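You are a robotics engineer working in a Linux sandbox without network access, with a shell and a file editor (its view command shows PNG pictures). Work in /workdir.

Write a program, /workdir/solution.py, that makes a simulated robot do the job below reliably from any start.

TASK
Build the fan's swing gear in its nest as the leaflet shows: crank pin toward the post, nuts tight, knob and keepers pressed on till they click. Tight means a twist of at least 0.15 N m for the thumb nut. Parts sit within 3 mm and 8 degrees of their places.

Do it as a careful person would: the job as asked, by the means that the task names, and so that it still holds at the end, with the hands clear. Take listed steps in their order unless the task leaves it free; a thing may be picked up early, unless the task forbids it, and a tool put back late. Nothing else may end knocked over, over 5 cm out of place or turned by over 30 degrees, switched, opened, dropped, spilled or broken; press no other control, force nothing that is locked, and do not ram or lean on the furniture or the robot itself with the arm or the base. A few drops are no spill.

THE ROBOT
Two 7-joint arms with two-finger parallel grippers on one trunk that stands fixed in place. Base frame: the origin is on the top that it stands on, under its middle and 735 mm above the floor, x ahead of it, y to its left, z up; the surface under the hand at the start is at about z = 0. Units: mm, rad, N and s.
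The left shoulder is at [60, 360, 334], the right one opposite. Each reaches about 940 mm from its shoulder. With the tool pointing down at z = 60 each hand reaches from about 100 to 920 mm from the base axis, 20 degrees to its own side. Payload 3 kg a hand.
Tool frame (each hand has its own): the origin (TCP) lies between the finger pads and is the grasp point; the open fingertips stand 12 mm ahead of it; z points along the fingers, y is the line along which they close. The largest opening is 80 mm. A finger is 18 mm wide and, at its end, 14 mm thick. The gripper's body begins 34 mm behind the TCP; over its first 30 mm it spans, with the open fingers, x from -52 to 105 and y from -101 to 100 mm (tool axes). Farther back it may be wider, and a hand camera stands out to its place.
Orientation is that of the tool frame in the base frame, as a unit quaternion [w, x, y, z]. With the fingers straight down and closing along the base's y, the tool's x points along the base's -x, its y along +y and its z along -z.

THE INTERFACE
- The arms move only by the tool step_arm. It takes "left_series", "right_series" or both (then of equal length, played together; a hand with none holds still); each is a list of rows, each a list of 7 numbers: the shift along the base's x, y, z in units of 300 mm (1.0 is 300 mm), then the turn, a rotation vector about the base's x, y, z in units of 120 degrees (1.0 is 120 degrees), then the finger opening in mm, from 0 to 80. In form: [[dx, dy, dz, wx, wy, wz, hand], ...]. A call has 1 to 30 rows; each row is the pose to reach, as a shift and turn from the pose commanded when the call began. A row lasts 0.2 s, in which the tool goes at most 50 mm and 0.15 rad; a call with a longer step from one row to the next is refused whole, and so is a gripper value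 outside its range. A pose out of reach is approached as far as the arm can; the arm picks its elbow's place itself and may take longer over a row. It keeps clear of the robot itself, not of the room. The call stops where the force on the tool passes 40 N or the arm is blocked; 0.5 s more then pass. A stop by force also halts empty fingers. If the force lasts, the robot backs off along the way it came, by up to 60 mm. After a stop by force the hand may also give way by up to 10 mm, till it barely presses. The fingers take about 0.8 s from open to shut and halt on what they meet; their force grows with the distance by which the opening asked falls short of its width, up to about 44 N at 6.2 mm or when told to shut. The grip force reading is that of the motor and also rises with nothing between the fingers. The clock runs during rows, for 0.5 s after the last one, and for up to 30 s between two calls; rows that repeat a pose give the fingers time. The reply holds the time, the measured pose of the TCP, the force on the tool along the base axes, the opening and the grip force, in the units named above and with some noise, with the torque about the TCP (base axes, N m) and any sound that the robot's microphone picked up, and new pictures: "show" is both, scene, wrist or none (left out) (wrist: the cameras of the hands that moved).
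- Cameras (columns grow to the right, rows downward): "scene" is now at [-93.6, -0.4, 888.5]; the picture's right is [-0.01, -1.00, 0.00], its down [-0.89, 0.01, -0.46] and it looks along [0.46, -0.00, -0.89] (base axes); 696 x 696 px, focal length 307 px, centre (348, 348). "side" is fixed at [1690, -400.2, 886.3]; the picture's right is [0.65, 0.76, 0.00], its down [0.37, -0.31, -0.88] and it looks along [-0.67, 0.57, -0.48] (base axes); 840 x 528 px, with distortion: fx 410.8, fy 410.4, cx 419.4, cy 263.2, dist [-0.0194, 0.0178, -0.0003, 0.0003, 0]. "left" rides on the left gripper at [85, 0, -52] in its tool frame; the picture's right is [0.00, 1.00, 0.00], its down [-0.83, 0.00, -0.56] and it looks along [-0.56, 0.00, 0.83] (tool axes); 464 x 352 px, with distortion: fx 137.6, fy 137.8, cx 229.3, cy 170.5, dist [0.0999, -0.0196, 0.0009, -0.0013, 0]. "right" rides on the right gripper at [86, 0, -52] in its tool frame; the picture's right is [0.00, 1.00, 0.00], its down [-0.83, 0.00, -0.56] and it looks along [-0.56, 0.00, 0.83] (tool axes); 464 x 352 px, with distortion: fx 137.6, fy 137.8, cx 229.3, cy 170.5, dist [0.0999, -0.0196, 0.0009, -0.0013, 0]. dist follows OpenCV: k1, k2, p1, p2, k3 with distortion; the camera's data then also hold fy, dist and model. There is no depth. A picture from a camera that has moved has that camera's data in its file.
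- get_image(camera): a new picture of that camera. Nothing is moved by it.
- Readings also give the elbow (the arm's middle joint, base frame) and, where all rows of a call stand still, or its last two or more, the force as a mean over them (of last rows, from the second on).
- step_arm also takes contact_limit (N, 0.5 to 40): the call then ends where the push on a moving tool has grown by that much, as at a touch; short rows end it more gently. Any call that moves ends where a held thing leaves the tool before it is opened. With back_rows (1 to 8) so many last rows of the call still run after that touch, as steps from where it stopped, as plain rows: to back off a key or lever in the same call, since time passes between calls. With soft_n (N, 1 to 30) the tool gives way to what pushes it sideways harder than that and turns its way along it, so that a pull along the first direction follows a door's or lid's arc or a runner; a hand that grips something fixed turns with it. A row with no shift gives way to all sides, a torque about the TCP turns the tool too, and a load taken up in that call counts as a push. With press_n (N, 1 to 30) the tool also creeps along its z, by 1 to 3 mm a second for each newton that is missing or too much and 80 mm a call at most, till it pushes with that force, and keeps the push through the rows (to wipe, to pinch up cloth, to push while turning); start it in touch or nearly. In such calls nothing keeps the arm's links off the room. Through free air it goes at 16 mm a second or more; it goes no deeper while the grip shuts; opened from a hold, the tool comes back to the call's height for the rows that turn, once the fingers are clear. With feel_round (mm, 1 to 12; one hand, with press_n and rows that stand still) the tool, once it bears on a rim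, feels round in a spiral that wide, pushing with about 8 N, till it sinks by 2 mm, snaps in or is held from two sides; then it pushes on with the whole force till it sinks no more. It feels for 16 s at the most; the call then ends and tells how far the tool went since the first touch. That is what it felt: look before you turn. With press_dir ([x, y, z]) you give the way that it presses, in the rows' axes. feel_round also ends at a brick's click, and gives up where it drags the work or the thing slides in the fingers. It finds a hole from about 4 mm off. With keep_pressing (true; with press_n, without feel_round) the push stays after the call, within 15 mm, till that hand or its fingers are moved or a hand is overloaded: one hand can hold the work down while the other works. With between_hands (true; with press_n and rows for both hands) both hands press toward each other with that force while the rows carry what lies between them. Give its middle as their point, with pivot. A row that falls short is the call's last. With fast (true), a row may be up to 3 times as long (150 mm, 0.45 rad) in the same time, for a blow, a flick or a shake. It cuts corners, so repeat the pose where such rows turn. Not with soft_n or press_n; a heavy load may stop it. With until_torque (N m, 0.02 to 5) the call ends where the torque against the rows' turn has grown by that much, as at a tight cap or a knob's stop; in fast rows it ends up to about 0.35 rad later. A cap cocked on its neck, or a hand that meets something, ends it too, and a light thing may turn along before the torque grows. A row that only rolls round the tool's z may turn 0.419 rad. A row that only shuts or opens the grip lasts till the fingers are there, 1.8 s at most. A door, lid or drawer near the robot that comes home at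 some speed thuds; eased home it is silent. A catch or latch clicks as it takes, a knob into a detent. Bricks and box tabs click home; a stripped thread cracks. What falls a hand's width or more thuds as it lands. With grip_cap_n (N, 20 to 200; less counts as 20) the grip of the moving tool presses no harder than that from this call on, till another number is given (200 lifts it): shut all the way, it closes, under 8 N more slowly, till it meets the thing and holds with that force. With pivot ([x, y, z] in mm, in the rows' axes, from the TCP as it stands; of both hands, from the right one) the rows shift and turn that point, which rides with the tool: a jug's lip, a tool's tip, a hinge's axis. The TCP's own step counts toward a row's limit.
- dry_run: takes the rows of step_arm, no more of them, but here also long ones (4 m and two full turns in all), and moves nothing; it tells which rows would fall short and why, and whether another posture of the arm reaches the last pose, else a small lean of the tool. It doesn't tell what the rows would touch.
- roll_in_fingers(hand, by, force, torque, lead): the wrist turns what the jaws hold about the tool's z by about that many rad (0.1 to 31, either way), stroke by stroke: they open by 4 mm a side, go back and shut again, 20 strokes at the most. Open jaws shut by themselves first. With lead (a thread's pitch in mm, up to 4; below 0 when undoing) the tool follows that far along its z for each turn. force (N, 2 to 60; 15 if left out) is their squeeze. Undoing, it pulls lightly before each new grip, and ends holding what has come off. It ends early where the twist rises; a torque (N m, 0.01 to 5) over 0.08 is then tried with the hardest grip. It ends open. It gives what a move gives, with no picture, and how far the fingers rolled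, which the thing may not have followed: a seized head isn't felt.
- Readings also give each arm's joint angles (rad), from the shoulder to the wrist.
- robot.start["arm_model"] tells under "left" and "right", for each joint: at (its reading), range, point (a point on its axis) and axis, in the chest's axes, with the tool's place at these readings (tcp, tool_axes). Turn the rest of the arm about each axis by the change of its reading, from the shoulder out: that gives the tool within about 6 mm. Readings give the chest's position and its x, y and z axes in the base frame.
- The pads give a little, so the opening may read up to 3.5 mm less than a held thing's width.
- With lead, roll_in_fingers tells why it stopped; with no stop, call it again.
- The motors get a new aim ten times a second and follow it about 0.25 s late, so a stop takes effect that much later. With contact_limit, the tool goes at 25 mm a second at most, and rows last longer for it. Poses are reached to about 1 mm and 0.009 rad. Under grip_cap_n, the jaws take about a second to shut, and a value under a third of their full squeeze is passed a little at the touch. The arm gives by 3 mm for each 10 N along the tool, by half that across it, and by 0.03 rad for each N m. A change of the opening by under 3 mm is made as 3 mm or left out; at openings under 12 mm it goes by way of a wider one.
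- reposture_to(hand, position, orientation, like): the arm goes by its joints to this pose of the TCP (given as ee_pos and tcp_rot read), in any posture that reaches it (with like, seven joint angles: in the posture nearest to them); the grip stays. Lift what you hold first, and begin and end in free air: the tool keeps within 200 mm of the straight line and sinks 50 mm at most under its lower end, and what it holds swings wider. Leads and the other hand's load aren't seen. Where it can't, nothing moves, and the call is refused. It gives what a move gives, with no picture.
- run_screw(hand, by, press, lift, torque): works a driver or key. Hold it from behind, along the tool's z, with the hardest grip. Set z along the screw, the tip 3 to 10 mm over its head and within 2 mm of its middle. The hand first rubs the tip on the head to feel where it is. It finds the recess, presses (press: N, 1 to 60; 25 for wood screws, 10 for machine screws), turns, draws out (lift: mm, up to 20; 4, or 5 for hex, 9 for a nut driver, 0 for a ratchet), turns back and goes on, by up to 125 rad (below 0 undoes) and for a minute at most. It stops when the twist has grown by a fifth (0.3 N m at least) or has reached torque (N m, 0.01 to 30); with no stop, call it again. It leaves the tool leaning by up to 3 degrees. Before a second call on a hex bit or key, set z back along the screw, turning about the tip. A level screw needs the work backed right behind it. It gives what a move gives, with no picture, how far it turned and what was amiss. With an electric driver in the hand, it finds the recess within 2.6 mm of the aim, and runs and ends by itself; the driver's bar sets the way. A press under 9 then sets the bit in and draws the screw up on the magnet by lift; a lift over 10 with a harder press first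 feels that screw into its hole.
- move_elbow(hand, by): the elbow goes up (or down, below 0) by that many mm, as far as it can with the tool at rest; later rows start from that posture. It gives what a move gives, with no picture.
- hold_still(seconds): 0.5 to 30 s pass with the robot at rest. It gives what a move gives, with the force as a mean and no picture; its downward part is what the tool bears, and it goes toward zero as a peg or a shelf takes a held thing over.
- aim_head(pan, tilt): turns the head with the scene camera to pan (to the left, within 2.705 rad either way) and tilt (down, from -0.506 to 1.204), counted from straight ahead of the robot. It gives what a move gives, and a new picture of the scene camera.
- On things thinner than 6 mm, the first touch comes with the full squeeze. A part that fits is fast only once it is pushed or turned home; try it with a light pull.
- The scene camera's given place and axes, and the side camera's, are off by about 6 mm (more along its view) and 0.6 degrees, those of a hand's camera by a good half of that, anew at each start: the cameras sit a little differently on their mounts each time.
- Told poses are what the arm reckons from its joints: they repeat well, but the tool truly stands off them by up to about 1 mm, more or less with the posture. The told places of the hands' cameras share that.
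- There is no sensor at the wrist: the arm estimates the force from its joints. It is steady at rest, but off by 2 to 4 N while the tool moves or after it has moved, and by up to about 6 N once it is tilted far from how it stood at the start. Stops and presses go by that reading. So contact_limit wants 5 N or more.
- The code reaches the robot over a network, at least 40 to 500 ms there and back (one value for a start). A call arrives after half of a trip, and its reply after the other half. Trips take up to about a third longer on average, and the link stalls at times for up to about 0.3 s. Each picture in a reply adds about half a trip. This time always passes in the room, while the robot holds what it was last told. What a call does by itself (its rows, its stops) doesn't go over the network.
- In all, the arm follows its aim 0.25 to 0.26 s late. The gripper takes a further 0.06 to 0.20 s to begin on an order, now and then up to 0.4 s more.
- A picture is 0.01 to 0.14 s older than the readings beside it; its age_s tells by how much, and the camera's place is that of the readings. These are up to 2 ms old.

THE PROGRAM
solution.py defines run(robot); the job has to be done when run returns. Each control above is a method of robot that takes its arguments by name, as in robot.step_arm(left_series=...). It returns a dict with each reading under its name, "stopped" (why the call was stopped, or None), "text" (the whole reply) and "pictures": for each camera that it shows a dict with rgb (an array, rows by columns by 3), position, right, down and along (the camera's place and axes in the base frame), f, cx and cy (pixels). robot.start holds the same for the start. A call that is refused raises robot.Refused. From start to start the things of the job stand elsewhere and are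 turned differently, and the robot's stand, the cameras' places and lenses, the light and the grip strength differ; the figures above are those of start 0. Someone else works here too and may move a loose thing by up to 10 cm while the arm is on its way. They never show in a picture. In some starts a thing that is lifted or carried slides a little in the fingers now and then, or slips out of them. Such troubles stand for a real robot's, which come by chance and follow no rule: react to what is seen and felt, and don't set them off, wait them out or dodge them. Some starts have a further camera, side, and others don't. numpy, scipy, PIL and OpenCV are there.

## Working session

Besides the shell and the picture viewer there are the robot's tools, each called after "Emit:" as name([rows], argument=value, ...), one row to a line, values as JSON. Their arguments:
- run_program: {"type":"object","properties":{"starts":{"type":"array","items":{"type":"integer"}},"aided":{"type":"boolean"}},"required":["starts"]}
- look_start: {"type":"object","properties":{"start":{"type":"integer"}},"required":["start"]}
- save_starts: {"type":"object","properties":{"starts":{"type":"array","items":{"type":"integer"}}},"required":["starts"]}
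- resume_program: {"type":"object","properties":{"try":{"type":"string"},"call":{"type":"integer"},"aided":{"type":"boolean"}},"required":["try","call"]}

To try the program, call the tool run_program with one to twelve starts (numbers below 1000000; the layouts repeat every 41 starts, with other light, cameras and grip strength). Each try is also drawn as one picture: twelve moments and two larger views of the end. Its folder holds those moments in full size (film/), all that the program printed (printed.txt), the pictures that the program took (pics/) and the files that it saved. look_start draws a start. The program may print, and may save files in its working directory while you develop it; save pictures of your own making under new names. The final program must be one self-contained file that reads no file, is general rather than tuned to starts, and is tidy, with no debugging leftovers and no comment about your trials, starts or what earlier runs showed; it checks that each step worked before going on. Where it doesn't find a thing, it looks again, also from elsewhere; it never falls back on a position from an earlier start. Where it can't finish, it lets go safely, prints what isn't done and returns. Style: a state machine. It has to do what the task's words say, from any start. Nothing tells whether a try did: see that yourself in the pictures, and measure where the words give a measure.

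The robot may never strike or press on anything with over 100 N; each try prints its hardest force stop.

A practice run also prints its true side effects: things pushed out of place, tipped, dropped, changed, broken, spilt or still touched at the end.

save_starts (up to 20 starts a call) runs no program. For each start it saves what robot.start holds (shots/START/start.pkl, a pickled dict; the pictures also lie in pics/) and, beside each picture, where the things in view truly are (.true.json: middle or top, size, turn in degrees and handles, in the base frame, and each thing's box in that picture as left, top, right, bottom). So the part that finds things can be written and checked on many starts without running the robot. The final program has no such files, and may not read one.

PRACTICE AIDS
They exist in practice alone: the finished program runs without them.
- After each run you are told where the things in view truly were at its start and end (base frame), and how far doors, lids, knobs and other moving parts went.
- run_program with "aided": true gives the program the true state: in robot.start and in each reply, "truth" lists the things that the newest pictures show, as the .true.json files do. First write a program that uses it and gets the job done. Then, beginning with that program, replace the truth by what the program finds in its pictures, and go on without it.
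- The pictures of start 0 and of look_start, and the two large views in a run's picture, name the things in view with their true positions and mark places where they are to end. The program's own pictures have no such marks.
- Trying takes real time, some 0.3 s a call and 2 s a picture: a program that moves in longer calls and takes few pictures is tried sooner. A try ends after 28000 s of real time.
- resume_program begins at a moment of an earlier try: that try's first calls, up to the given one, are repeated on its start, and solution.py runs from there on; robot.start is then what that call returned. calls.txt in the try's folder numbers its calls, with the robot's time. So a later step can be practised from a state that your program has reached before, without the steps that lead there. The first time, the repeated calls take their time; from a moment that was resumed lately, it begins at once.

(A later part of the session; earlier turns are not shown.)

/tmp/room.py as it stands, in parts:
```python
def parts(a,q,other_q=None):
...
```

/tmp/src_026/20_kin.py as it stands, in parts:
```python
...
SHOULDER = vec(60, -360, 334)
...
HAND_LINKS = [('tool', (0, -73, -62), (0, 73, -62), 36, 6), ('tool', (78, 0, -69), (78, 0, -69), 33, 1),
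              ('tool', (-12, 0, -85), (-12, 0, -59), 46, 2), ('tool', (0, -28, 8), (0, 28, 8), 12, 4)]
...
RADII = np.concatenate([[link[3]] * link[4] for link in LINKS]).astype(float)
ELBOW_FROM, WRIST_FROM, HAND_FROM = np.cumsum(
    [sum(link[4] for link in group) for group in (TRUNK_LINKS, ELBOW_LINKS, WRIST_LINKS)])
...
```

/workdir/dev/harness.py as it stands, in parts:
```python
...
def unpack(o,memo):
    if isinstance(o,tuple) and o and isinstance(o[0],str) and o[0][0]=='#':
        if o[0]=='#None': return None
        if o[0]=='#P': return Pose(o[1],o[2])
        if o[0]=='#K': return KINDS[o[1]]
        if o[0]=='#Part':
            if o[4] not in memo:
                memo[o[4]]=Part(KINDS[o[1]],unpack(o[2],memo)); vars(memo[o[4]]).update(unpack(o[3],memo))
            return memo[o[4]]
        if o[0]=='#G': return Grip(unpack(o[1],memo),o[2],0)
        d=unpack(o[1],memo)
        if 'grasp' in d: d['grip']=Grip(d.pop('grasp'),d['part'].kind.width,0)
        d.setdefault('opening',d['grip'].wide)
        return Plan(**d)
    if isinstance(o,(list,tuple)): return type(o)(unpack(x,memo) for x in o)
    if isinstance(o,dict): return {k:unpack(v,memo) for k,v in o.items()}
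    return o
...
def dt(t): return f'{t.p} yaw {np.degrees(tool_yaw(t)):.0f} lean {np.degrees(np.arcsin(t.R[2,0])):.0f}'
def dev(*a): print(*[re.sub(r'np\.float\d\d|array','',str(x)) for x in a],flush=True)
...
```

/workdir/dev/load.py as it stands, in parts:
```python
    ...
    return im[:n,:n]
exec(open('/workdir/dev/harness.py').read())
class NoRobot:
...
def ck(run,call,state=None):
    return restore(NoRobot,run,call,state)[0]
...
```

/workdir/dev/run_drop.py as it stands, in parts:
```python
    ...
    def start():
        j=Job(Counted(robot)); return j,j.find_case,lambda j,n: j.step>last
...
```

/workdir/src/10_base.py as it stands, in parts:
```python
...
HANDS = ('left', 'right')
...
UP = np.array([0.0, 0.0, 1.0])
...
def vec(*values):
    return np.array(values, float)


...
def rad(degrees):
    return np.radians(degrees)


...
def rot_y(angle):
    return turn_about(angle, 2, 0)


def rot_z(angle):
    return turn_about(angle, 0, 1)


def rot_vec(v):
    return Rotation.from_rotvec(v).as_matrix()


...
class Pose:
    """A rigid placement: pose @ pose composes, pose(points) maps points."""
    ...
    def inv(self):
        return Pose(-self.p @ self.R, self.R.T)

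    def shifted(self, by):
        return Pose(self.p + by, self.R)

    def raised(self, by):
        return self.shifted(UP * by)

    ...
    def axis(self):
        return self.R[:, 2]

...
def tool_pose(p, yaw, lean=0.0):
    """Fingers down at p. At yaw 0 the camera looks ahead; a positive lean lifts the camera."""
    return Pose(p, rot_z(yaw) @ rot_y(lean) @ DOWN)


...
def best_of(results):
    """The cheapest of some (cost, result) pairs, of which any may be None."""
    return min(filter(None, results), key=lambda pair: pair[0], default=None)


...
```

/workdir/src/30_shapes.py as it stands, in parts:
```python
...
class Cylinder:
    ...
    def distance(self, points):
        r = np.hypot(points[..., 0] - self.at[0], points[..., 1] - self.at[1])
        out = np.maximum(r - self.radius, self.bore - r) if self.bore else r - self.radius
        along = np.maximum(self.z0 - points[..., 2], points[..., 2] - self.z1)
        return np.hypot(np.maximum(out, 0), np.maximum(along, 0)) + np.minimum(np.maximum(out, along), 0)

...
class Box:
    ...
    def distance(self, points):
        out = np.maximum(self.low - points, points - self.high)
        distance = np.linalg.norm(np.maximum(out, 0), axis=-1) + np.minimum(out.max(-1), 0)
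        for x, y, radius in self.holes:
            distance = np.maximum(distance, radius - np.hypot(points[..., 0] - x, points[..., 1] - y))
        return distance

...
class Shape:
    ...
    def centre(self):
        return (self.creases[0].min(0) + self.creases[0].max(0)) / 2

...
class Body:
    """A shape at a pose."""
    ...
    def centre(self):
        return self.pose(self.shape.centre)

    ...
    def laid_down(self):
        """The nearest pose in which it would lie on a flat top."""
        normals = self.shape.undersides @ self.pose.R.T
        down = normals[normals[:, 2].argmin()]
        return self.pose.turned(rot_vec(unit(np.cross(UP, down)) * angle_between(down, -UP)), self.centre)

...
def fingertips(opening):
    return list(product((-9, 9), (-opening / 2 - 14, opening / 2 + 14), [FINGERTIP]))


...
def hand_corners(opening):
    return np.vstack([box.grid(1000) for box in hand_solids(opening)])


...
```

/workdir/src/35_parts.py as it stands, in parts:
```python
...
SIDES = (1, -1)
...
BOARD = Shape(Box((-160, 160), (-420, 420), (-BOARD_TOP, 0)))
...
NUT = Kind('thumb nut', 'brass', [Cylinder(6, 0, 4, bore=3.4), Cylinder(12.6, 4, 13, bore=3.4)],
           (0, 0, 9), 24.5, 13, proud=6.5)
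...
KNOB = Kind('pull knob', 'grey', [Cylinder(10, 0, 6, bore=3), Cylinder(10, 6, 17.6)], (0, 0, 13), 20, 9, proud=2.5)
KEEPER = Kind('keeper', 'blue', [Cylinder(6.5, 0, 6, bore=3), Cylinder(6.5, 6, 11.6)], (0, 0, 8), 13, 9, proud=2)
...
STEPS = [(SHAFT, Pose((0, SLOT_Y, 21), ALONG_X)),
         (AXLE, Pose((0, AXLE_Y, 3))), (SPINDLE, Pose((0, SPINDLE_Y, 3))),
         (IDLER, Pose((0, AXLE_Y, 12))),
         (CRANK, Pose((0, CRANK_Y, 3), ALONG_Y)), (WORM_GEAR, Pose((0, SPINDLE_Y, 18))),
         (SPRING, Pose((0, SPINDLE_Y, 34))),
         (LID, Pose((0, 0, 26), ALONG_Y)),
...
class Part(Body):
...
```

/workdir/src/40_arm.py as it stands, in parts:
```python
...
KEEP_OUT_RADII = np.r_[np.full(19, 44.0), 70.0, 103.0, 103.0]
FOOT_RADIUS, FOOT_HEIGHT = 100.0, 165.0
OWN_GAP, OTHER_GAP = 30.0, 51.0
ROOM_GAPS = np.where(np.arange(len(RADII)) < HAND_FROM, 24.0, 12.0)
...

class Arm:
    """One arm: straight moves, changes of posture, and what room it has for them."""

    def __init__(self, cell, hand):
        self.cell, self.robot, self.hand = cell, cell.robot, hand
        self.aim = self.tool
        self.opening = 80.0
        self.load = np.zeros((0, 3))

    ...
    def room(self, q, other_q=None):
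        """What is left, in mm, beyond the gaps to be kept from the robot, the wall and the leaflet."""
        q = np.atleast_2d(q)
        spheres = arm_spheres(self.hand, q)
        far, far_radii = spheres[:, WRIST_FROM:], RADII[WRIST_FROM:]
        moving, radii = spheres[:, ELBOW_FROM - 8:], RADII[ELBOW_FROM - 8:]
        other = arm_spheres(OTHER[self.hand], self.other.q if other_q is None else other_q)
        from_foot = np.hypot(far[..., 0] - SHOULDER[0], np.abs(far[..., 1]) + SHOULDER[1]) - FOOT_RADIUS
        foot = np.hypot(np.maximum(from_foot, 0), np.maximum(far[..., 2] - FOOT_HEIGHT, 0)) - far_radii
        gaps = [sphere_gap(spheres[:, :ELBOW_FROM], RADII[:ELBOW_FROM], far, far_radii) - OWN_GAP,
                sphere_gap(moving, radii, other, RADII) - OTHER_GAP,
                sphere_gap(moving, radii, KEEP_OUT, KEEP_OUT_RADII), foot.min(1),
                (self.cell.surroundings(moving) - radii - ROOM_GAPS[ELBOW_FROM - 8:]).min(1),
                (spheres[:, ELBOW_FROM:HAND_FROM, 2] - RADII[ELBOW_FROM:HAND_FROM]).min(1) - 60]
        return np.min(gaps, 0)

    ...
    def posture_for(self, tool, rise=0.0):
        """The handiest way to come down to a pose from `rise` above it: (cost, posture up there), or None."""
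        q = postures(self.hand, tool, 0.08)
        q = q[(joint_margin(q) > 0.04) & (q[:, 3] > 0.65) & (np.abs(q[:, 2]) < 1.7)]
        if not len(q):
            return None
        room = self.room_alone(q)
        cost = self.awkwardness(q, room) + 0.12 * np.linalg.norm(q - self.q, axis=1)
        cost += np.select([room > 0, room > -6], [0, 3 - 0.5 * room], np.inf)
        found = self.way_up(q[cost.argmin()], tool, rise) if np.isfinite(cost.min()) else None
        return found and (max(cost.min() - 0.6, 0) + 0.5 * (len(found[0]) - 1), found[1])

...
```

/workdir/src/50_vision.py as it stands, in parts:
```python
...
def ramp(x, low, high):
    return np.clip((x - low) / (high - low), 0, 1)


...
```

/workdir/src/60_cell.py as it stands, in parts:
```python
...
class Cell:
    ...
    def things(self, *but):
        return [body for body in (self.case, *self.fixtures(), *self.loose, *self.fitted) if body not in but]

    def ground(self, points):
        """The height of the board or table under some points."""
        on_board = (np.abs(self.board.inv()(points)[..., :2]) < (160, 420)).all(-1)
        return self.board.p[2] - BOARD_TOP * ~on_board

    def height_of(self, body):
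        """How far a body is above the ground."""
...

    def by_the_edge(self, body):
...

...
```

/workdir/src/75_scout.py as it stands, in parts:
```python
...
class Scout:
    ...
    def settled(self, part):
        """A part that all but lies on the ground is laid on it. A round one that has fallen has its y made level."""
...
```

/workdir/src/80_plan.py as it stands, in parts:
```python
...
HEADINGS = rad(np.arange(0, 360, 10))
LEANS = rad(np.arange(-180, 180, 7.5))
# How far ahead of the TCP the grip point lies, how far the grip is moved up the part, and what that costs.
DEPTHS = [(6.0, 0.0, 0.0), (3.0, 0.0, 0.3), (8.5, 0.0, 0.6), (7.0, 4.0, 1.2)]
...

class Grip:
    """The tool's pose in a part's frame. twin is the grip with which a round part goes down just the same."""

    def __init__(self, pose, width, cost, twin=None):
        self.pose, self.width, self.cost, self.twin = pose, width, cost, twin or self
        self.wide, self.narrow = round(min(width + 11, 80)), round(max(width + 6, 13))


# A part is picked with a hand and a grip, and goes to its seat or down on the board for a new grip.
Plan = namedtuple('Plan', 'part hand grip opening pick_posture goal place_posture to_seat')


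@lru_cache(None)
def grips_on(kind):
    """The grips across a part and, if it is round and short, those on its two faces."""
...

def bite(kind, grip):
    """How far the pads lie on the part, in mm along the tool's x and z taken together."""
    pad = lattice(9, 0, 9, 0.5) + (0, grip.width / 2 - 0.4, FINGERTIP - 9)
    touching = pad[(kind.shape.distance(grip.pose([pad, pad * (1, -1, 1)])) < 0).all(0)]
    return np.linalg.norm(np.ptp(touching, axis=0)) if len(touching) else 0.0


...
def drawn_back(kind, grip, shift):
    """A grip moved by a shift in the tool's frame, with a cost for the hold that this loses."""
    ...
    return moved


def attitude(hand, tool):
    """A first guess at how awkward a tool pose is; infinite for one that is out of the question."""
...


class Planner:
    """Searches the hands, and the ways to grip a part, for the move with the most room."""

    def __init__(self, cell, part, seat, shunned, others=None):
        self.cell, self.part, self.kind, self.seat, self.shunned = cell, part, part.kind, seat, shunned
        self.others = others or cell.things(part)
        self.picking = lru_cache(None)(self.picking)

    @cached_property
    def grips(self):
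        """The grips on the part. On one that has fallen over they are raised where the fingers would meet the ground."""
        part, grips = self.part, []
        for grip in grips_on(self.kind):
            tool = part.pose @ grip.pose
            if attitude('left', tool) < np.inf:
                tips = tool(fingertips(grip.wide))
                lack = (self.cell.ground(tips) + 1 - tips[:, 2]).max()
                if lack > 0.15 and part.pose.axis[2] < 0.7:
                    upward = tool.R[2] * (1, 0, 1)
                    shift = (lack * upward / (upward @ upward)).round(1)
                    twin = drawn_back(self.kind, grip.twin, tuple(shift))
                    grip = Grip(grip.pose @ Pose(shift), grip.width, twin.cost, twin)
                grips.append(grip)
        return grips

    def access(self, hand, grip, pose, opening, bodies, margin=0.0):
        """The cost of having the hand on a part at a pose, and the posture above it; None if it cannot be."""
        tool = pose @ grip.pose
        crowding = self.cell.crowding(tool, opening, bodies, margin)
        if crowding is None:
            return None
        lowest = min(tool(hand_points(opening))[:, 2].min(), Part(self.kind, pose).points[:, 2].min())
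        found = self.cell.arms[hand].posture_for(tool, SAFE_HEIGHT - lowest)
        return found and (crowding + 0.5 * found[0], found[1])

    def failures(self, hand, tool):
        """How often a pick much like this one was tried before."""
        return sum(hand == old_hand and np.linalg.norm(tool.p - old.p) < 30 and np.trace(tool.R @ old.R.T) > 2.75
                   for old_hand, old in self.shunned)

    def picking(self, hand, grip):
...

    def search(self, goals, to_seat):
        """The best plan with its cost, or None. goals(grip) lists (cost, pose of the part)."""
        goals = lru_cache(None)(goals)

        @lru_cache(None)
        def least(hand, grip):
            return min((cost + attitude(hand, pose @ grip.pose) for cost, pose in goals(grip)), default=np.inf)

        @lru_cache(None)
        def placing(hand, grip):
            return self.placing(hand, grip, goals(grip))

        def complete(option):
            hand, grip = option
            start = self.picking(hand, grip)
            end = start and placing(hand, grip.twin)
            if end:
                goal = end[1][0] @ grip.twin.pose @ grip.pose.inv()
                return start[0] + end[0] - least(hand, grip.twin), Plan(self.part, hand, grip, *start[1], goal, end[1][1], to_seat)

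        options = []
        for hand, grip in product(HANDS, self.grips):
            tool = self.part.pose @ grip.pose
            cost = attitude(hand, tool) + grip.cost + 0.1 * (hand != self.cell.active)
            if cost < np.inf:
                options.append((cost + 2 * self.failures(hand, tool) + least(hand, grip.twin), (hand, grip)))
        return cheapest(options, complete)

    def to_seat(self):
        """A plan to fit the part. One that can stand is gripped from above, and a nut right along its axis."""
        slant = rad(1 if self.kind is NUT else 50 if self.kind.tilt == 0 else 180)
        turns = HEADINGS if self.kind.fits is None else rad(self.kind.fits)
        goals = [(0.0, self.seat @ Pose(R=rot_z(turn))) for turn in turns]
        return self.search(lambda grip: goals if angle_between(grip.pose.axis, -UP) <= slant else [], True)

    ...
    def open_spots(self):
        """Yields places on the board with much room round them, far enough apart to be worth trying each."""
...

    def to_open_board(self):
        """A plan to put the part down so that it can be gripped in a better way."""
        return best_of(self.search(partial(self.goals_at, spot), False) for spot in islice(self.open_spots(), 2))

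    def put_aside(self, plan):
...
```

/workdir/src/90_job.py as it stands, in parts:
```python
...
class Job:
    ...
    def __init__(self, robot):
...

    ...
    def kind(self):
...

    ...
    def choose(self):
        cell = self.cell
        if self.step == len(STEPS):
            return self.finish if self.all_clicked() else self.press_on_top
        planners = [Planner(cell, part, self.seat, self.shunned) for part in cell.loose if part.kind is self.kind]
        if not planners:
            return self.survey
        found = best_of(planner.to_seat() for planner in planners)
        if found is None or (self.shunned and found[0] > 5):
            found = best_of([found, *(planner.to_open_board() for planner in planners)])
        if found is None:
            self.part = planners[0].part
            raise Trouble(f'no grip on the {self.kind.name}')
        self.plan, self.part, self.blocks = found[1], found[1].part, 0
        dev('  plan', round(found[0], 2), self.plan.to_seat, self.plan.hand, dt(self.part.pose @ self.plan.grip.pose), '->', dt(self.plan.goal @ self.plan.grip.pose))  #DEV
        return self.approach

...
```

```bash
cd /workdir && cp -r src /tmp/src_before_edge && python3 - <<'E'
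import re
def sub(f,a,b,n=1):
    s=open(f).read(); assert s.count(a)>=1,(f,a); open(f,'w').write(s.replace(a,b) if n==0 else s.replace(a,b,n))
f='src/20_kin.py'
sub(f,"""ELBOW_FROM, WRIST_FROM, HAND_FROM =""","""HAND_SPHERES = np.vstack([np.linspace(a, b, n) for _, a, b, _, n in HAND_LINKS])
ELBOW_FROM, WRIST_FROM, HAND_FROM =""")
f='src/40_arm.py'
sub(f,"FOOT_RADIUS, FOOT_HEIGHT = 100.0, 165.0\nOWN_GAP, OTHER_GAP = 30.0, 51.0","FOOT_RADIUS, FOOT_HEIGHT = 104.0, 165.0\nOWN_GAP, OTHER_GAP, LEAST_ROOM = 30.0, 51.0, -6.0")
sub(f,"""class Arm:""","""def foot_gap(spheres, radii):
    outside = np.hypot(spheres[..., 0] - SHOULDER[0], np.abs(spheres[..., 1]) + SHOULDER[1]) - FOOT_RADIUS
    return (np.hypot(np.maximum(outside, 0), np.maximum(spheres[..., 2] - FOOT_HEIGHT, 0)) - radii).min(-1)


class Arm:""")
sub(f,"""        from_foot = np.hypot(far[..., 0] - SHOULDER[0], np.abs(far[..., 1]) + SHOULDER[1]) - FOOT_RADIUS
        foot = np.hypot(np.maximum(from_foot, 0), np.maximum(far[..., 2] - FOOT_HEIGHT, 0)) - far_radii
""","")
sub(f,"KEEP_OUT_RADII), foot.min(1),","KEEP_OUT_RADII), foot_gap(far, far_radii),")
sub(f,"np.select([room > 0, room > -6], [0, 3 - 0.5 * room], np.inf)","np.select([room > 0, room > LEAST_ROOM], [0, 9 - room], np.inf)")
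f='src/80_plan.py'
s=open(f).read()
a=s.index("# How far ahead of the TCP"); b=s.index("class Grip:")
s=s[:a]+'''# How far beside and ahead of the TCP the grip point lies, how far it is moved up the part, and what that costs.
PLAIN_HOLDS = [(0, 6, 0, 0.0), (0, 3, 0, 0.3), (0, 8.5, 0, 0.6), (0, 7, 4, 1.2)]
EDGE_HOLDS = list(product((-7.5, -4, 0, 4, 7.5), (3, 7, 10.5), (0, 3, 9), [0.5]))
FACE_DEPTHS = [(6.0, 1.5), (10.0, 2.0), (14.0, 3.0)]
DETOUR, SPARE, RISKY, MOST_DROP = 2.0, 2.0, 4.5, 8.0


'''+s[b:]
s=s.replace("'part hand grip opening pick_posture goal place_posture to_seat')","'part hand grip opening pick_posture goal place_posture to_seat risk')")
a=s.index("@lru_cache(None)\ndef grips_on"); b=s.index("def bite(")
s=s[:a]+'''def grips_across(kind, holds):
    places = [(kind.grip, kind.width, 0)] + [(z * UP, width, SPARE) for z, width in kind.spare]
    for (point, width, extra), lean, (aside, ahead, up, cost) in product(places, LEANS, holds):
        tool = tool_pose(point + up * np.sign(np.cos(lean)) * UP, 0, lean)
        yield Grip(tool @ Pose((aside, 0, -ahead)), width, cost + extra)


@lru_cache(None)
def plain_grips(kind):
    """The grips across a part and, if it is round and short, those on its two faces."""
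    grips = list(grips_across(kind, PLAIN_HOLDS))
    if kind.fits is None and kind.height < 30:
        for side, (ahead, cost) in product(SIDES, FACE_DEPTHS):
            tool = Pose(kind.shape.centre, rot_vec(vec(side * np.pi / 2, 0, 0)))
            grips.append(Grip(tool.shifted(-ahead * tool.axis), kind.height, cost))
    return grips


@lru_cache(None)
def edge_grips(kind):
    """Grips for tight places, which hold a part with only an edge or a corner of the pads."""
    grips = [drawn_back(kind, grip, (0, 0, 0)) for grip in grips_across(kind, EDGE_HOLDS)]
    return [grip for grip in grips if grip.cost < np.inf]


def from_all_sides(kind, grips):
    """Yields the grips turned round a part and, if its ends are alike, end for end."""
    for grip, heading in product(grips, HEADINGS if kind.sides is None else rad(kind.sides)):
        turned = Grip(grip.pose.turned(rot_z(heading), kind.grip), grip.width, grip.cost, grip if kind.fits is None else None)
        yield turned
        if kind.two_ended:
            yield Grip(kind.flip @ turned.pose, grip.width, grip.cost, turned.twin)


'''+s[b:]
s=s.replace('''    def __init__(self, cell, part, seat, shunned, others=None):
        self.cell, self.part, self.kind, self.seat, self.shunned = cell, part, part.kind, seat, shunned
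        self.others = others or cell.things(part)
        self.picking = lru_cache(None)(self.picking)

    @cached_property
    def grips(self):
        """The grips on the part. On one that has fallen over they are raised where the fingers would meet the ground."""
        part, grips = self.part, []
        for grip in grips_on(self.kind):
            tool = part.pose @ grip.pose
            if attitude('left', tool) < np.inf:
                tips = tool(fingertips(grip.wide))
                lack = (self.cell.ground(tips) + 1 - tips[:, 2]).max()
                if lack > 0.15 and part.pose.axis[2] < 0.7:
                    upward = tool.R[2] * (1, 0, 1)
                    shift = (lack * upward / (upward @ upward)).round(1)
                    twin = drawn_back(self.kind, grip.twin, tuple(shift))
                    grip = Grip(grip.pose @ Pose(shift), grip.width, twin.cost, twin)
                grips.append(grip)
        return grips
''','''    def __init__(self, cell, part, seat, shunned, others=None):
        self.cell, self.part, self.kind, self.seat, self.shunned = cell, part, part.kind, seat, shunned
        self.others = others or cell.things(part)
        self.picking, self.grips = lru_cache(None)(self.picking), lru_cache(None)(self.grips)

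    def off_the_ground(self, grip):
        """A grip, raised if the fingers would meet the ground."""
        tool = self.part.pose @ grip.pose
        tips = tool(fingertips(grip.wide))
        lack = (self.cell.ground(tips) + 1 - tips[:, 2]).max()
        if lack < 0.15:
            return grip
        upward = tool.R[2] * (1, 0, 1)
        shift = (lack * upward / (upward @ upward)).round(1)
        twin = drawn_back(self.kind, grip.twin, tuple(shift))
        return Grip(grip.pose @ Pose(shift), grip.width, twin.cost, twin)

    def may_do(self, grip):
        """A quick test that the hand stays off the ground and the robot's feet."""
        tool = self.part.pose @ grip.pose
        corners = tool(hand_corners(grip.narrow))
        return ((corners[:, 2] > self.cell.ground(corners)).all()
                and foot_gap(tool(HAND_SPHERES), RADII[HAND_FROM:]) > LEAST_ROOM)

    def grips(self, choice):
        """The grips of a choice that are worth a closer look."""
        grips = (grip for grip in from_all_sides(self.kind, choice(self.kind))
                 if attitude('left', self.part.pose @ grip.pose) < np.inf)
        if choice is plain_grips and self.part.pose.axis[2] < 0.7:
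            grips = map(self.off_the_ground, grips)
        return list(filter(self.may_do, grips))
''')
s=s.replace('''        """How often a pick much like this one was tried before."""
        return sum(hand == old_hand and np.linalg.norm(tool.p - old.p) < 30 and np.trace(tool.R @ old.R.T) > 2.75
                   for old_hand, old in self.shunned)
''','''        """A cost for the picks like this one that were tried before."""
        offsets = [np.linalg.norm(tool.p - old.p) for old_hand, old in self.shunned
                   if hand == old_hand and np.trace(tool.R @ old.R.T) > 2.75]
        return sum(2 * (offset < 30) + 2 * ramp(offset, 6, 2) for offset in offsets)
''')
s=s.replace("def search(self, goals, to_seat):","def search(self, choice, goals, to_seat):")
s=s.replace('''                return start[0] + end[0] - least(hand, grip.twin), Plan(self.part, hand, grip, *start[1], goal, end[1][1], to_seat)
''','''                risk = start[0] + self.failures(hand, self.part.pose @ grip.pose)
                plan = Plan(self.part, hand, grip, *start[1], goal, end[1][1], to_seat, risk)
                return start[0] + end[0] - least(hand, grip.twin), plan
''')
s=s.replace("product(HANDS, self.grips):","product(HANDS, self.grips(choice)):").replace("cost + 2 * self.failures(hand, tool)","cost + self.failures(hand, tool)")
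s=s.replace("return self.search(lambda grip: goals if","return self.search(plain_grips, lambda grip: goals if")
s=s.replace('''    def to_open_board(self):
        """A plan to put the part down so that it can be gripped in a better way."""
        return best_of(self.search(partial(self.goals_at, spot), False) for spot in islice(self.open_spots(), 2))
''','''    def to_open_board(self, choice):
        """A plan to put the part down so that it can be gripped in a better way."""
        return best_of(self.search(choice, partial(self.goals_at, spot), False) for spot in islice(self.open_spots(), 2))
''')
s+='''

def best_plan(planners, second_try):
    """The best plan for any of some parts, with its cost; None if there is none.

    A part goes straight to its seat unless that is risky, or awkward at a second try.
    """
    found = best_of(planner.to_seat() for planner in planners)
    for choice, awkward in ((plain_grips, 5 if second_try else np.inf), (edge_grips, np.inf)):
        if found is None or found[0] > awkward or found[1].risk > RISKY:
            found = best_of([found, *(planner.to_open_board(choice) for planner in planners)])
    return found
'''
open(f,'w').write(s)
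f='src/90_job.py'
sub(f,'''        found = best_of(planner.to_seat() for planner in planners)
        if found is None or (self.shunned and found[0] > 5):
            found = best_of([found, *(planner.to_open_board() for planner in planners)])
''','''        found = best_plan(planners, bool(self.shunned))
''')
sub(f,"dev('  plan', round(found[0], 2), self.plan.to_seat,","dev('  plan', round(found[0], 2), self.plan.to_seat, 'risk', round(self.plan.risk, 1),")
sub('dev/harness.py',"d.setdefault('opening',d['grip'].wide)","d.setdefault('opening',d['grip'].wide); d.setdefault('risk',0)")
E
cat > /tmp/e1.py <<'E'
exec(open('/workdir/dev/load.py').read())
def show(c,parts,seat,sh=[]):
    t0=time.time(); f=best_plan([Planner(c,p,seat,sh) for p in parts],bool(sh))
    if f is None: print(parts[0].kind.name,parts[0].centre,'NONE',round(time.time()-t0)); return
    p=f[1]; t=p.part.pose@p.grip.pose
    print(p.part.kind.name,p.part.centre,p.part.pose.axis,'cost',round(f[0],1),'risk',round(p.risk,1),'seat' if p.to_seat else 'board',p.hand,dt(t),'open',p.opening,'bite',round(bite(p.part.kind,p.grip),1),'foot',foot_gap(t(HAND_SPHERES),RADII[HAND_FROM:]).round(1),'grip pt',p.grip.pose.inv()(p.part.kind.grip),round(time.time()-t0),'s')
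    return p
if __name__=='__main__':
  for run,call in (('029_start41',552),('029_start13',569),('029_start17',425),('028_start10',294)):
    j=ck(run,call,'choose'); c=j.cell
    show(c,[p for p in c.loose if p.kind is j.kind],j.seat)
E
python3 /tmp/e1.py
```

```text
pull knob [ 204.65 -384.33    8.86] [0. 0. 1.] cost 8.7 risk 2.7 board left [ 213.16 -381.23   26.88] yaw -160 lean -15 open 31 bite 5.6 foot 7.9 grip pt [-5.17 -0.   15.69] 12 s
keeper [ 390.15 -377.03    5.71] [0. 0. 1.] cost 4.7 risk 0.6 board right [ 390.14 -384.53   13.91] yaw 90 lean 0 open 24 bite 10.1 foot 118.3 grip pt [-7.5 -0.   6. ] 7 s
thumb nut [ 176.18 -393.59    7.2 ] NONE 3
thumb nut [ 252.74 -401.15   18.36] [0. 0. 1.] cost 2.2 risk 1.9 seat right [ 252.74 -401.15   26.86] yaw 130 lean 0 open 36 bite 11.3 foot 22.7 grip pt [0. 0. 6.] 5 s
```

```bash
cd /workdir && cat > /tmp/e2.py <<'E'
__name__='x'; exec(open('/tmp/e1.py').read())
seed=int(sys.argv[1]); rng=np.random.default_rng(seed)
j=ck('029_start41',552,'choose'); c=j.cell; base=c.board; fitted=[(p,base.inv()@p.pose) for p in c.fitted]
n=0
while n<int(sys.argv[2]):
    c.board=c.case.pose=Pose((rng.choice([310,360,360]),rng.choice([-100,-50,0,50,50,100]),12))
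    kind,step=[(NUT,8),(KNOB,11),(KEEPER,12)][rng.choice(3,p=[.45,.4,.15])]
    c.fitted=[]
    for p,rel in fitted[:step]: p.pose=c.board@rel; c.fitted.append(p)
    c.loose=[]
    how=rng.choice(['up','down','lying'],p=[.5,.25,.25])
    part=Part(kind,Pose(R=rot_z(rng.uniform(0,7))@{'up':np.eye(3),'down':rot_y(np.pi),'lying':rot_y(np.pi/2 if kind is not NUT else rad(29))}[how]))
    if how=='lying' and kind is not NUT: pass
    elif how=='lying': part.pose=part.laid_down()
    at=c.board((rng.uniform(-200,-120),rng.uniform(-470,-250),0)) if kind is not KEEPER else c.board((rng.uniform(0,100),rng.uniform(-450,-420),0))
    part.pose=part.pose.shifted((at-part.centre)*(1,1,0))
    if c.by_the_edge(part): continue
    part.pose=part.pose.raised(-c.height_of(part)); part=j.scout.settled(part)
    r=np.hypot(part.centre[0]-60,part.centre[1]+360)
    if r<115: continue
    on=c.ground(part.centre)>5; edge=Body(BOARD,c.board).distance(part.points).min()
    if r>175 and (on or edge>8): continue
    n+=1; c.loose=[part]
    print(f'r {r:.0f} {"board" if on else f"table gap {edge:.0f}"} {how} B{c.board.p[:2]}',end=' | ')
    show(c,[part],c.case.pose@STEPS[step][1]); sys.stdout.flush()
E
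(timeout 560 python3 /tmp/e2.py 1 45 > /tmp/e2a.txt 2>&1 &) ; timeout 560 python3 /tmp/e2.py 2 45 > /tmp/e2b.txt 2>&1; sleep 5; cat /tmp/e2a.txt /tmp/e2b.txt | sed -E 's/ \[[^]]*\] \[[^]]*\] cost/ cost/; s/ (left|right) \[[^]]*\]/ \1/; s/grip pt.*\]//' | sort -k2,2n
```

```text
r 115 table gap 19 up B[310.   0.] | pull knob [ 121.17 -262.33    8.8 ] NONE 3
r 116 table gap 18 down B[360. -50.] | pull knob [ 171.71 -330.43    8.8 ] NONE 3
r 121 table gap 16 lying B[360. -50.] | thumb nut [ 171.36 -311.8     8.67] NONE 2
r 121 table gap 21 up B[360.  50.] | pull knob cost 10.2 risk 1.8 board right yaw -14 lean 53 open 31 bite 9.8 foot 1.4  15 s
r 122 board lying B[310.  50.] | thumb nut cost 22.4 risk 8.1 board right yaw -13 lean 52 open 36 bite 8.1 foot -2.9  6 s
r 122 table gap 15 lying B[360.  50.] | thumb nut [ 172.17 -310.93    8.67] NONE 2
r 122 table gap 18 down B[360. -50.] | thumb nut [ 169.8  -307.52    6.5 ] NONE 3
r 122 table gap 18 up B[360. -50.] | thumb nut [ 169.41 -307.09    6.5 ] NONE 3
r 123 table gap 17 up B[310.  50.] | pull knob cost 16.7 risk 8.2 board right yaw 60 lean 53 open 31 bite 6.0 foot -3.4  5 s
r 123 table gap 24 down B[ 360. -100.] | thumb nut [ 163.89 -425.46    6.5 ] NONE 3
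r 123 table gap 4 lying B[360. -50.] | thumb nut [ 183.12 -361.6     8.67] NONE 2
r 123 table gap 9 lying B[360.   0.] | pull knob [ 182.04 -345.21   10.  ] NONE 2
r 124 table gap 16 lying B[360. -50.] | pull knob cost 32.7 risk 8.2 board right yaw -64 lean 50 open 29 bite 9.2 foot -2.4  3 s
r 125 board down B[ 310. -100.] | thumb nut cost 26.2 risk 1.7 board right yaw -7 lean 53 open 36 bite 11.4 foot 1.5  3 s
r 125 board down B[310.  50.] | thumb nut cost 26.1 risk 1.7 board right yaw 31 lean 52 open 36 bite 11.4 foot 1.7  4 s
r 125 board up B[310.  50.] | thumb nut cost 9.6 risk 1.8 board right yaw 28 lean 53 open 36 bite 13.6 foot 0.3  1 s
r 125 table gap 20 down B[360. -50.] | thumb nut cost 35.0 risk 9.7 board right yaw -60 lean 53 open 36 bite 5.7 foot -5.0  5 s
r 125 table gap 22 down B[360. -50.] | thumb nut cost 29.4 risk 3.9 board right yaw -58 lean 53 open 30 bite 4.9 foot 1.8  6 s
r 125 table gap 35 down B[310. 100.] | pull knob cost 25.9 risk 1.6 board right yaw 9 lean 52 open 31 bite 12.5 foot 3.5  13 s
r 125 table gap 5 lying B[360. -50.] | pull knob [ 182.65 -338.61   10.  ] NONE 2
r 130 table gap 0 up B[360.   0.] | pull knob cost 10.3 risk 1.5 board right yaw -1 lean 53 open 31 bite 6.0 foot 3.9  8 s
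r 130 table gap 7 up B[360.  50.] | thumb nut cost 13.5 risk 6.6 board left yaw -167 lean -30 open 36 bite 6.5 foot 5.5  6 s
r 132 table gap 19 up B[360. -50.] | pull knob cost 11.8 risk 3.8 board right yaw -58 lean 53 open 26 bite 12.6 foot 5.6  3 s
r 135 table gap 11 up B[310.   0.] | pull knob cost 11.9 risk 3.9 board right yaw -47 lean 53 open 26 bite 12.6 foot 11.0  2 s
r 135 table gap 3 up B[360.  50.] | thumb nut cost 8.4 risk 1.3 board left yaw -176 lean -30 open 36 bite 6.5 foot 7.0  9 s
r 137 board lying B[310.  50.] | pull knob cost 6.2 risk 1.2 seat left yaw 15 lean 52 open 31 bite 15.2 foot 16.2  5 s
r 137 table gap 15 up B[360.  50.] | thumb nut cost 8.0 risk 1.1 board left yaw -169 lean -30 open 36 bite 6.5 foot 11.1  20 s
r 138 table gap 12 lying B[360.  50.] | thumb nut cost 16.0 risk 8.4 board right yaw -16 lean 46 open 36 bite 4.6 foot -2.5  4 s
r 138 table gap 17 up B[310.   0.] | pull knob cost 6.5 risk 2.1 seat right yaw -45 lean 45 open 31 bite 14.7 foot 1.1  2 s
r 138 table gap 20 up B[360. 100.] | pull knob cost 5.6 risk 1.5 seat left yaw -155 lean -30 open 31 bite 10.7 foot 9.0  5 s
r 138 table gap 6 lying B[360.  50.] | thumb nut [ 195.28 -387.94    8.67] NONE 2
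r 138 table gap 9 lying B[360.  50.] | pull knob cost 23.3 risk 1.0 board left yaw -171 lean -30 open 29 bite 19.5 foot 12.6  1 s
r 139 table gap 2 down B[360.  50.] | thumb nut cost 29.3 risk 2.2 board right yaw -3 lean 45 open 36 bite 3.4 foot 2.9  7 s
r 140 table gap 5 down B[360. -50.] | thumb nut cost 33.1 risk 7.4 board right yaw -7 lean 45 open 36 bite 7.8 foot -1.4  7 s
r 142 table gap 18 up B[360. 100.] | thumb nut cost 9.5 risk 2.5 board right yaw -47 lean 45 open 36 bite 13.7 foot 4.2  3 s
r 142 table gap 27 lying B[310.   0.] | thumb nut [ 159.1  -461.52    8.67] NONE 10
r 143 table gap 19 down B[360.  50.] | pull knob cost 26.0 risk 1.6 board right yaw 87 lean 53 open 31 bite 6.8 foot 6.9  10 s
r 145 table gap 7 up B[360.  50.] | pull knob cost 6.6 risk 1.8 seat left yaw 38 lean 45 open 31 bite 12.6 foot 6.7  1 s
r 147 table gap 8 down B[360. -50.] | pull knob cost 25.5 risk 1.1 board right yaw -36 lean 53 open 31 bite 6.8 foot 22.4  5 s
r 153 board up B[ 360. -100.] | pull knob cost 3.9 risk 1.1 seat left yaw -165 lean -30 open 31 bite 15.6 foot 23.5  8 s
r 154 board down B[310.   0.] | thumb nut cost 24.8 risk 1.0 board right yaw 42 lean 53 open 36 bite 11.7 foot 28.9  5 s
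r 154 table gap 6 down B[360. 100.] | thumb nut cost 27.1 risk 1.6 board left yaw -7 lean 38 open 36 bite 12.3 foot 6.1  4 s
r 156 board down B[360.   0.] | thumb nut cost 24.8 risk 1.2 board left yaw 18 lean 53 open 36 bite 11.7 foot 30.3  5 s
r 157 table gap 15 down B[360.   0.] | pull knob cost 25.5 risk 0.9 board right yaw 58 lean 53 open 31 bite 6.8 foot 32.1  10 s
r 158 table gap 9 up B[360.  50.] | pull knob cost 4.3 risk 1.3 seat left yaw -2 lean 38 open 31 bite 16.7 foot 9.5  6 s
r 161 board lying B[310. 100.] | pull knob cost 20.0 risk 1.3 board left yaw -111 lean -7 open 31 bite 12.6 foot 13.6  14 s
r 161 board up B[360.  50.] | thumb nut cost 5.4 risk 1.7 board left yaw -164 lean -15 open 36 bite 14.1 foot 16.0  7 s
r 162 board lying B[360.   0.] | thumb nut cost 8.3 risk 2.9 board right yaw 147 lean -0 open 36 bite 14.3 foot 5.3  2 s
r 162 table gap 25 up B[310.  50.] | pull knob cost 2.6 risk 0.8 seat left yaw -140 lean -15 open 31 bite 13.6 foot 16.4  9 s
r 163 table gap 17 up B[310. 100.] | thumb nut cost 4.7 risk 1.8 board left yaw -140 lean -7 open 36 bite 13.1 foot 9.8  4 s
r 164 board down B[ 360. -100.] | thumb nut cost 24.8 risk 1.0 board right yaw 5 lean 52 open 36 bite 11.7 foot 37.9  5 s
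r 164 board lying B[310.  50.] | thumb nut cost 2.9 risk 1.0 seat left yaw -100 lean -31 open 36 bite 11.3 foot 32.6  1 s
r 164 table gap 27 down B[360.  50.] | thumb nut cost 26.1 risk 1.1 board right yaw -22 lean 45 open 36 bite 12.2 foot 25.1  6 s
r 165 table gap 11 up B[360.  50.] | pull knob cost 5.9 risk 2.1 seat right yaw -58 lean 38 open 31 bite 13.5 foot 18.4  2 s
r 166 table gap 24 up B[360. -50.] | thumb nut cost 6.3 risk 2.2 board right yaw 174 lean -15 open 36 bite 14.1 foot 3.9  7 s
r 167 board lying B[360.   0.] | pull knob cost 18.8 risk 1.2 board left yaw -23 lean 14 open 31 bite 6.2 foot 12.7  12 s
r 167 table gap 13 lying B[310. -50.] | thumb nut cost 8.2 risk 2.8 board right yaw 95 lean -8 open 36 bite 14.1 foot 16.7  17 s
r 168 board up B[310.  50.] | pull knob cost 2.3 risk 0.6 seat left yaw -111 lean -15 open 31 bite 13.6 foot 22.3  9 s
r 168 table gap 7 up B[ 310. -100.] | thumb nut cost 9.9 risk 2.6 board right yaw -130 lean 45 open 36 bite 13.7 foot 3.9  2 s
r 170 board up B[360.   0.] | thumb nut cost 4.0 risk 2.9 seat right yaw -161 lean 0 open 36 bite 11.3 foot 8.2  3 s
r 171 board down B[360.   0.] | thumb nut cost 24.6 risk 1.3 board right yaw 159 lean -38 open 36 bite 12.3 foot 51.0  7 s
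r 171 table gap 12 lying B[360. -50.] | thumb nut cost 8.5 risk 2.6 board right yaw 24 lean 39 open 36 bite 8.3 foot 1.7  11 s
r 171 table gap 2 up B[360. -50.] | pull knob cost 4.0 risk 2.7 seat right yaw 5 lean 15 open 31 bite 13.6 foot 1.4  2 s
r 171 table gap 30 lying B[ 310. -100.] | pull knob cost 23.4 risk 2.3 board right yaw -6 lean 28 open 31 bite 3.4 foot 8.8  11 s
r 172 board up B[ 310. -100.] | pull knob cost 3.4 risk 2.8 seat right yaw 130 lean 0 open 31 bite 14.4 foot 10.1  5 s
r 173 board up B[360. -50.] | thumb nut cost 3.9 risk 2.8 seat right yaw -170 lean 0 open 36 bite 11.3 foot 10.5  3 s
r 173 table gap 35 up B[310. -50.] | thumb nut cost 5.9 risk 1.9 board right yaw 155 lean -15 open 36 bite 14.1 foot 16.0  8 s
r 174 board lying B[360. -50.] | thumb nut cost 3.2 risk 1.1 seat left yaw -150 lean -31 open 36 bite 11.3 foot 26.6  1 s
r 174 board up B[360.   0.] | thumb nut cost 3.7 risk 2.6 seat right yaw 169 lean 0 open 36 bite 11.3 foot 12.7  3 s
r 174 board up B[360. -50.] | pull knob cost 2.1 risk 0.6 seat left yaw -134 lean -15 open 31 bite 13.6 foot 28.6  9 s
r 175 board up B[360. -50.] | thumb nut cost 3.6 risk 2.7 seat right yaw 131 lean 0 open 36 bite 11.3 foot 11.3  2 s
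r 182 table gap 4 up B[360. 100.] | thumb nut cost 3.4 risk 1.7 seat left yaw -171 lean 0 open 36 bite 9.2 foot 8.8  1 s
r 193 table gap 4 up B[360. -50.] | thumb nut cost 3.6 risk 2.6 seat right yaw -86 lean 0 open 36 bite 11.3 foot 10.1  2 s
r 199 table gap 7 up B[360. 100.] | thumb nut cost 1.9 risk 1.0 seat left yaw -171 lean 0 open 36 bite 11.3 foot 17.9  2 s
r 203 table gap 4 up B[360. 100.] | thumb nut cost 2.0 risk 1.3 seat left yaw -2 lean 0 open 36 bite 11.3 foot 9.7  2 s
r 295 table gap 6 up B[310. 100.] | keeper cost 2.7 risk 1.0 seat left yaw -88 lean 0 open 24 bite 6.0 foot 81.8  7 s
r 317 table gap 2 up B[310. -50.] | keeper cost 5.5 risk 0.8 board right yaw 92 lean 0 open 24 bite 10.1 foot 116.7  14 s
r 327 table gap 2 lying B[310. -50.] | keeper cost 22.3 risk 0.5 board right yaw 91 lean -10 open 23 bite 8.6 foot 127.4  3 s
r 330 table gap 7 down B[310. -50.] | keeper cost 26.4 risk 0.6 board right yaw 98 lean -30 open 24 bite 8.2 foot 151.2  5 s
r 338 table gap 8 lying B[360. 100.] | keeper cost 27.9 risk 7.2 board left yaw -141 lean 8 open 19 bite 3.5 foot 140.9  3 s
r 351 table gap 0 lying B[360.   0.] | keeper [ 404.59 -428.1     6.49] NONE 2
r 373 table gap 6 down B[360. 100.] | keeper cost 26.5 risk 0.8 board right yaw 81 lean -30 open 24 bite 8.2 foot 154.6  5 s
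r 392 table gap 5 down B[ 360. -100.] | keeper cost 26.7 risk 0.6 board right yaw 80 lean -30 open 24 bite 7.5 foot 196.7  5 s
r 396 table gap 1 up B[360. 100.] | keeper cost 4.8 risk 0.8 board right yaw 86 lean 0 open 24 bite 10.1 foot 183.2  6 s
r 399 table gap 3 lying B[360. 100.] | keeper [ 457.66 -331.56    6.49] NONE 3
r 413 table gap 1 up B[360. -50.] | keeper cost 4.9 risk 0.8 board right yaw 86 lean 0 open 24 bite 10.1 foot 204.7  10 s
```

```bash
cd /workdir && python3 - <<'E'
f='src/80_plan.py'
s=open(f).read()
s=s.replace("FACE_DEPTHS = [(6.0, 1.5), (10.0, 2.0), (14.0, 3.0)]\n","")
s=s.replace("EDGE_HOLDS = list(","FACE_HOLDS = [(0, 6, 0, 1.5), (0, 10, 0, 2.0), (0, 14, 0, 3.0)]\nEDGE_HOLDS = list(")
a=s.index("@lru_cache(None)\ndef plain_grips"); b=s.index("def from_all_sides")
s=s[:a]+'''def grips_on_faces(kind, holds):
    """The grips on the two faces of a part that is round and short."""
    for side, (aside, ahead, up, cost) in product(SIDES, holds):
        if kind.fits is None and kind.height < 30 and not up:
            tool = Pose(kind.shape.centre, rot_vec(vec(side * np.pi / 2, 0, 0)))
            yield Grip(tool @ Pose((aside, 0, -ahead)), kind.height, cost)


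@lru_cache(None)
def plain_grips(kind):
    return [*grips_across(kind, PLAIN_HOLDS), *grips_on_faces(kind, FACE_HOLDS)]


@lru_cache(None)
def edge_grips(kind):
    """Grips for tight places, which hold a part with only an edge or a corner of the pads."""
    grips = [*grips_across(kind, EDGE_HOLDS), *grips_on_faces(kind, EDGE_HOLDS)]
    return [grip for grip in (drawn_back(kind, grip, (0, 0, 0)) for grip in grips) if grip.cost < np.inf]


'''+s[b:]
open(f,'w').write(s)
E
python3 /tmp/e1.py; grep -n "choose\|TROUBLE\|plan\|fit \|not in" runs/029_start46/dev.txt | sed -n 1,200p | cut -c1-210 | tail -42; grep -n "^\[" runs/029_start41/dev.txt | grep -n "55[0-9]\]"; cat dev/run_drop.py
```

```text
pull knob [ 204.65 -384.33    8.86] [0. 0. 1.] cost 8.7 risk 2.7 board left [ 213.16 -381.23   26.88] yaw -160 lean -15 open 31 bite 5.6 foot 7.9 grip pt [-5.17 -0.   15.69] 12 s
keeper [ 390.15 -377.03    5.71] [0. 0. 1.] cost 4.7 risk 0.6 board right [ 390.14 -384.53   13.91] yaw 90 lean 0 open 24 bite 10.1 foot 118.3 grip pt [-7.5 -0.   6. ] 7 s
thumb nut [ 176.18 -393.59    7.2 ] NONE 3
thumb nut [ 252.74 -401.15   18.36] [0. 0. 1.] cost 2.2 risk 1.9 seat right [ 252.74 -401.15   26.86] yaw 130 lean 0 open 36 bite 11.3 foot 22.7 grip pt [0. 0. 6.] 5 s
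45:  fit keeper [ 376.15 -290.79   17.26] [0. 0. 1.] 0 [1.9  0.84 0.81] [(([ 404., -368.,   18.]), -141.0, 0), (([ 376., -291.,   18.]), 150.0, 0)]
50:  fit keeper [ 376.09 -290.67   17.41] [0. 0. 1.] 0 [1.88 0.8  0.82] [(([ 376., -291.,   18.]), 150.0, 0)]
56:  fit pull knob [ 163.44 -236.51    8.76] [0. 0. 1.] 0 [1.89 0.88 1.  ] [(([ 164., -237.,    9.]), -10.0, 0)]
61:  fit pull knob [ 163.42 -236.53    8.5 ] [0. 0. 1.] 0 [1.95 0.87 0.9 ] [(([ 164., -237.,    9.]), -10.0, 0)]
71:  fit clutch spring [ 226.38 -209.87   16.39] [0. 0. 1.] 0 [1.43 0.53 0.65] [(([ 226., -210.,   17.]), -136.0, 0)]
72:[171] t=325 cpu=59 pic=47 step 0 worm shaft: choose
73:  plan 4.02 True right [258.9  218.48  34.1 ] yaw 0 lean -0 -> [319.   101.4   41.23] yaw 0 lean -0
89:[196] t=371 cpu=65 pic=52 step 1 idler axle: choose
90:  plan 2.53 True right [269.78 369.96  47.73] yaw 120 lean 0 -> [360.04  56.04  50.73] yaw 40 lean 0
111:[225] t=419 cpu=72 pic=59 step 2 clutch spindle: choose
112:  plan 0.81 True right [269.83 299.96  59.73] yaw 30 lean 0 -> [360.02  82.04  62.73] yaw 50 lean 0
128:[247] t=459 cpu=78 pic=64 step 3 idler gear: choose
129:  plan 2.19 True left [494.94 349.68  35.73] yaw -40 lean 0 -> [360.04  56.04  47.73] yaw -40 lean 0
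147:[270] t=507 cpu=278 pic=70 step 4 crank gear: choose
148:  plan 0.45 True right [323.02 328.8   61.23] yaw 40 lean 0 -> [360.06  26.04  64.23] yaw 60 lean 0
169:[299] t=564 cpu=280 pic=77 step 5 worm gear: choose
170:  plan 2.49 True left [482.06 143.71  34.23] yaw -18 lean 0 -> [360.02  82.04  52.23] yaw -90 lean 0
186:[322] t=627 cpu=287 pic=82 step 6 clutch spring: choose
187:  plan 1.54 True left [ 226.38 -209.87   25.73] yaw -10 lean 0 -> [360.02  82.04  59.73] yaw -80 lean 0
207:[351] t=683 cpu=292 pic=89 step 7 lid: choose
208:  plan 1.79 True right [ 449.73 -194.33   30.73] yaw 74 lean 0 -> [360.02  73.04  56.73] yaw -90 lean 0
228:[378] t=738 cpu=296 pic=96 step 8 thumb nut: choose
229:  plan 1.1 True left [ 278.88 -276.91   26.73] yaw -40 lean 0 -> [401.04  50.07  74.73] yaw 0 lean 0
237:  TROUBLE 8 the left arm did not get through: stopped in row 4 (left hand): the held thing left the tool; the commanded pose is now the measured one
243:  fit thumb nut [ 280.74 -238.44   15.36] [0. 0. 1.] 72 [1.61 0.86 0.63] [(([153., -77.,   7.]), -1.0, 0), (([ 281., -239.,   19.]), 1.0, 180)]
244:[401] t=785 cpu=304 pic=101 step 8 thumb nut: choose
245:  plan 1.26 True left [153.08 -76.59  14.73] yaw -72 lean 0 -> [401.04  50.07  74.73] yaw 0 lean 0
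277:[450] t=1019 cpu=309 pic=108 step 9 thumb nut: choose
278:  plan 1.23 True left [ 280.74 -238.44   26.36] yaw -38 lean 0 -> [319.04  50.    77.23] yaw -40 lean 0
342:  TROUBLE 9 the nut does not get tight
391:  TROUBLE 9 the nut does not get tight
440:  TROUBLE 9 the nut does not get tight
489:  TROUBLE 9 the nut does not get tight
528:[896] t=1941 cpu=316 pic=125 step 10 link: choose
529:  plan 1.59 True left [ 335.21 -149.98   30.23] yaw -90 lean 0 -> [360.09  -9.46  74.53] yaw -90 lean 0
550:[923] t=1980 cpu=318 pic=132 step 11 pull knob: choose
551:  plan 2.04 True left [ 163.56 -235.76   18.68] yaw -100 lean -7 -> [359.42  82.54  88.18] yaw -40 lean -7
578:[957] t=2040 cpu=325 pic=140 step 12 keeper: choose
579:  plan 1.37 True left [ 376.08 -290.67   25.73] yaw -40 lean 0 -> [360.07  19.04  83.03] yaw -90 lean 0
604:[988] t=2100 cpu=331 pic=146 step 13 keeper: choose
605:  plan 1.52 True right [ 404.07 -367.74   25.73] yaw 40 lean 0 -> [360.12 -37.96  83.03] yaw 90 lean 0
631:[1033] t=2182 cpu=335 pic=154 step 14 : choose
121:349:[552] t=1421 cpu=370 pic=119 step 10 link: next_step
122:350:[552] t=1421 cpu=370 pic=119 step 11 pull knob: choose
123:352:[552] t=1421 cpu=388 pic=119 step 11 pull knob: approach
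124:354:[556] t=1454 cpu=388 pic=119 step 11 pull knob: recover
125:355:[558] t=1458 cpu=388 pic=119 step 11 pull knob: survey
def drop_test(robot,DROP,last,lean=60):
    rng=np.random.default_rng(int(abs(robot.start['left_ee_pos'][0]*10)+abs(robot.start['right_ee_pos'][1]*1000)))
    done=set(); plain=Job.carry
    def carry(s):
        if s.step in DROP and s.step not in done and s.plan.to_seat:
            done.add(s.step); c=s.cell; a=s.arm; c.arms[OTHER[a.hand]].withdraw(); a.rise()
            for i in range(60):
                f=rng.uniform(0.1,0.8); p=s.part.centre*(1-f)+s.seat.p*f+rng.normal(0,15,3); p[2]=0
                if min(b.distance(p+UP*z) for b in c.things() for z in (15,40))<18 and i<40: continue
                t=tool_pose(p,tool_yaw(a.aim),np.arcsin(a.aim.R[2,0])+rad(rng.choice([lean,-lean*0.7] if s.kind.tilt==0 else [10,-10])))
                t=t.raised(SAFE_HEIGHT-t(np.vstack([a.load,hand_corners(80)]))[:,2].min())
                r=a.posture_for(t)
                if r: break
            a.swing(r[1]); dev('  DROP',s.kind.name,dt(t)); a.set_opening(min(s.plan.grip.width+25,80)); a.set_opening(0); a.opening=0
            raise Trouble('dropped on purpose')
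        return plain(s)
    Job.carry=carry
    def start():
        j=Job(Counted(robot)); return j,j.find_case,lambda j,n: j.step>last
    practise(start)
def fall_test(robot,steps):
    """drops each part, and goes on to the next once a plan to the seat is found"""
    todo=list(steps); plain=Job.approach; dropped=set(); carry=None
    def nxt(s,word):
        dev('  RESULT',s.kind.name,word,s.setbacks); todo.pop(0); s.setbacks=0; s.shunned=[]; s.part=s.last_seen=None
        if not todo: return s.finish
        s.step=todo[0]; return s.choose
    def approach(s):
        if s.step not in steps: s.step=todo[0]; return s.choose
        if s.setbacks and s.step in dropped and s.plan.to_seat: return nxt(s,'ok')
        if s.plan.to_seat: dropped.add(s.step)
        return plain(s)
    def give_up(s):
        s.setbacks=0; s.held=None; s.arm.load=np.zeros((0,3)); s.arm.set_opening(60); s.arm.rise(); return nxt(s,'FAILED')
    Job.approach=approach; Job.give_up=give_up
    global DEV_SETBACKS; DEV_SETBACKS=6
    drop_test(robot,set(steps),99)
```

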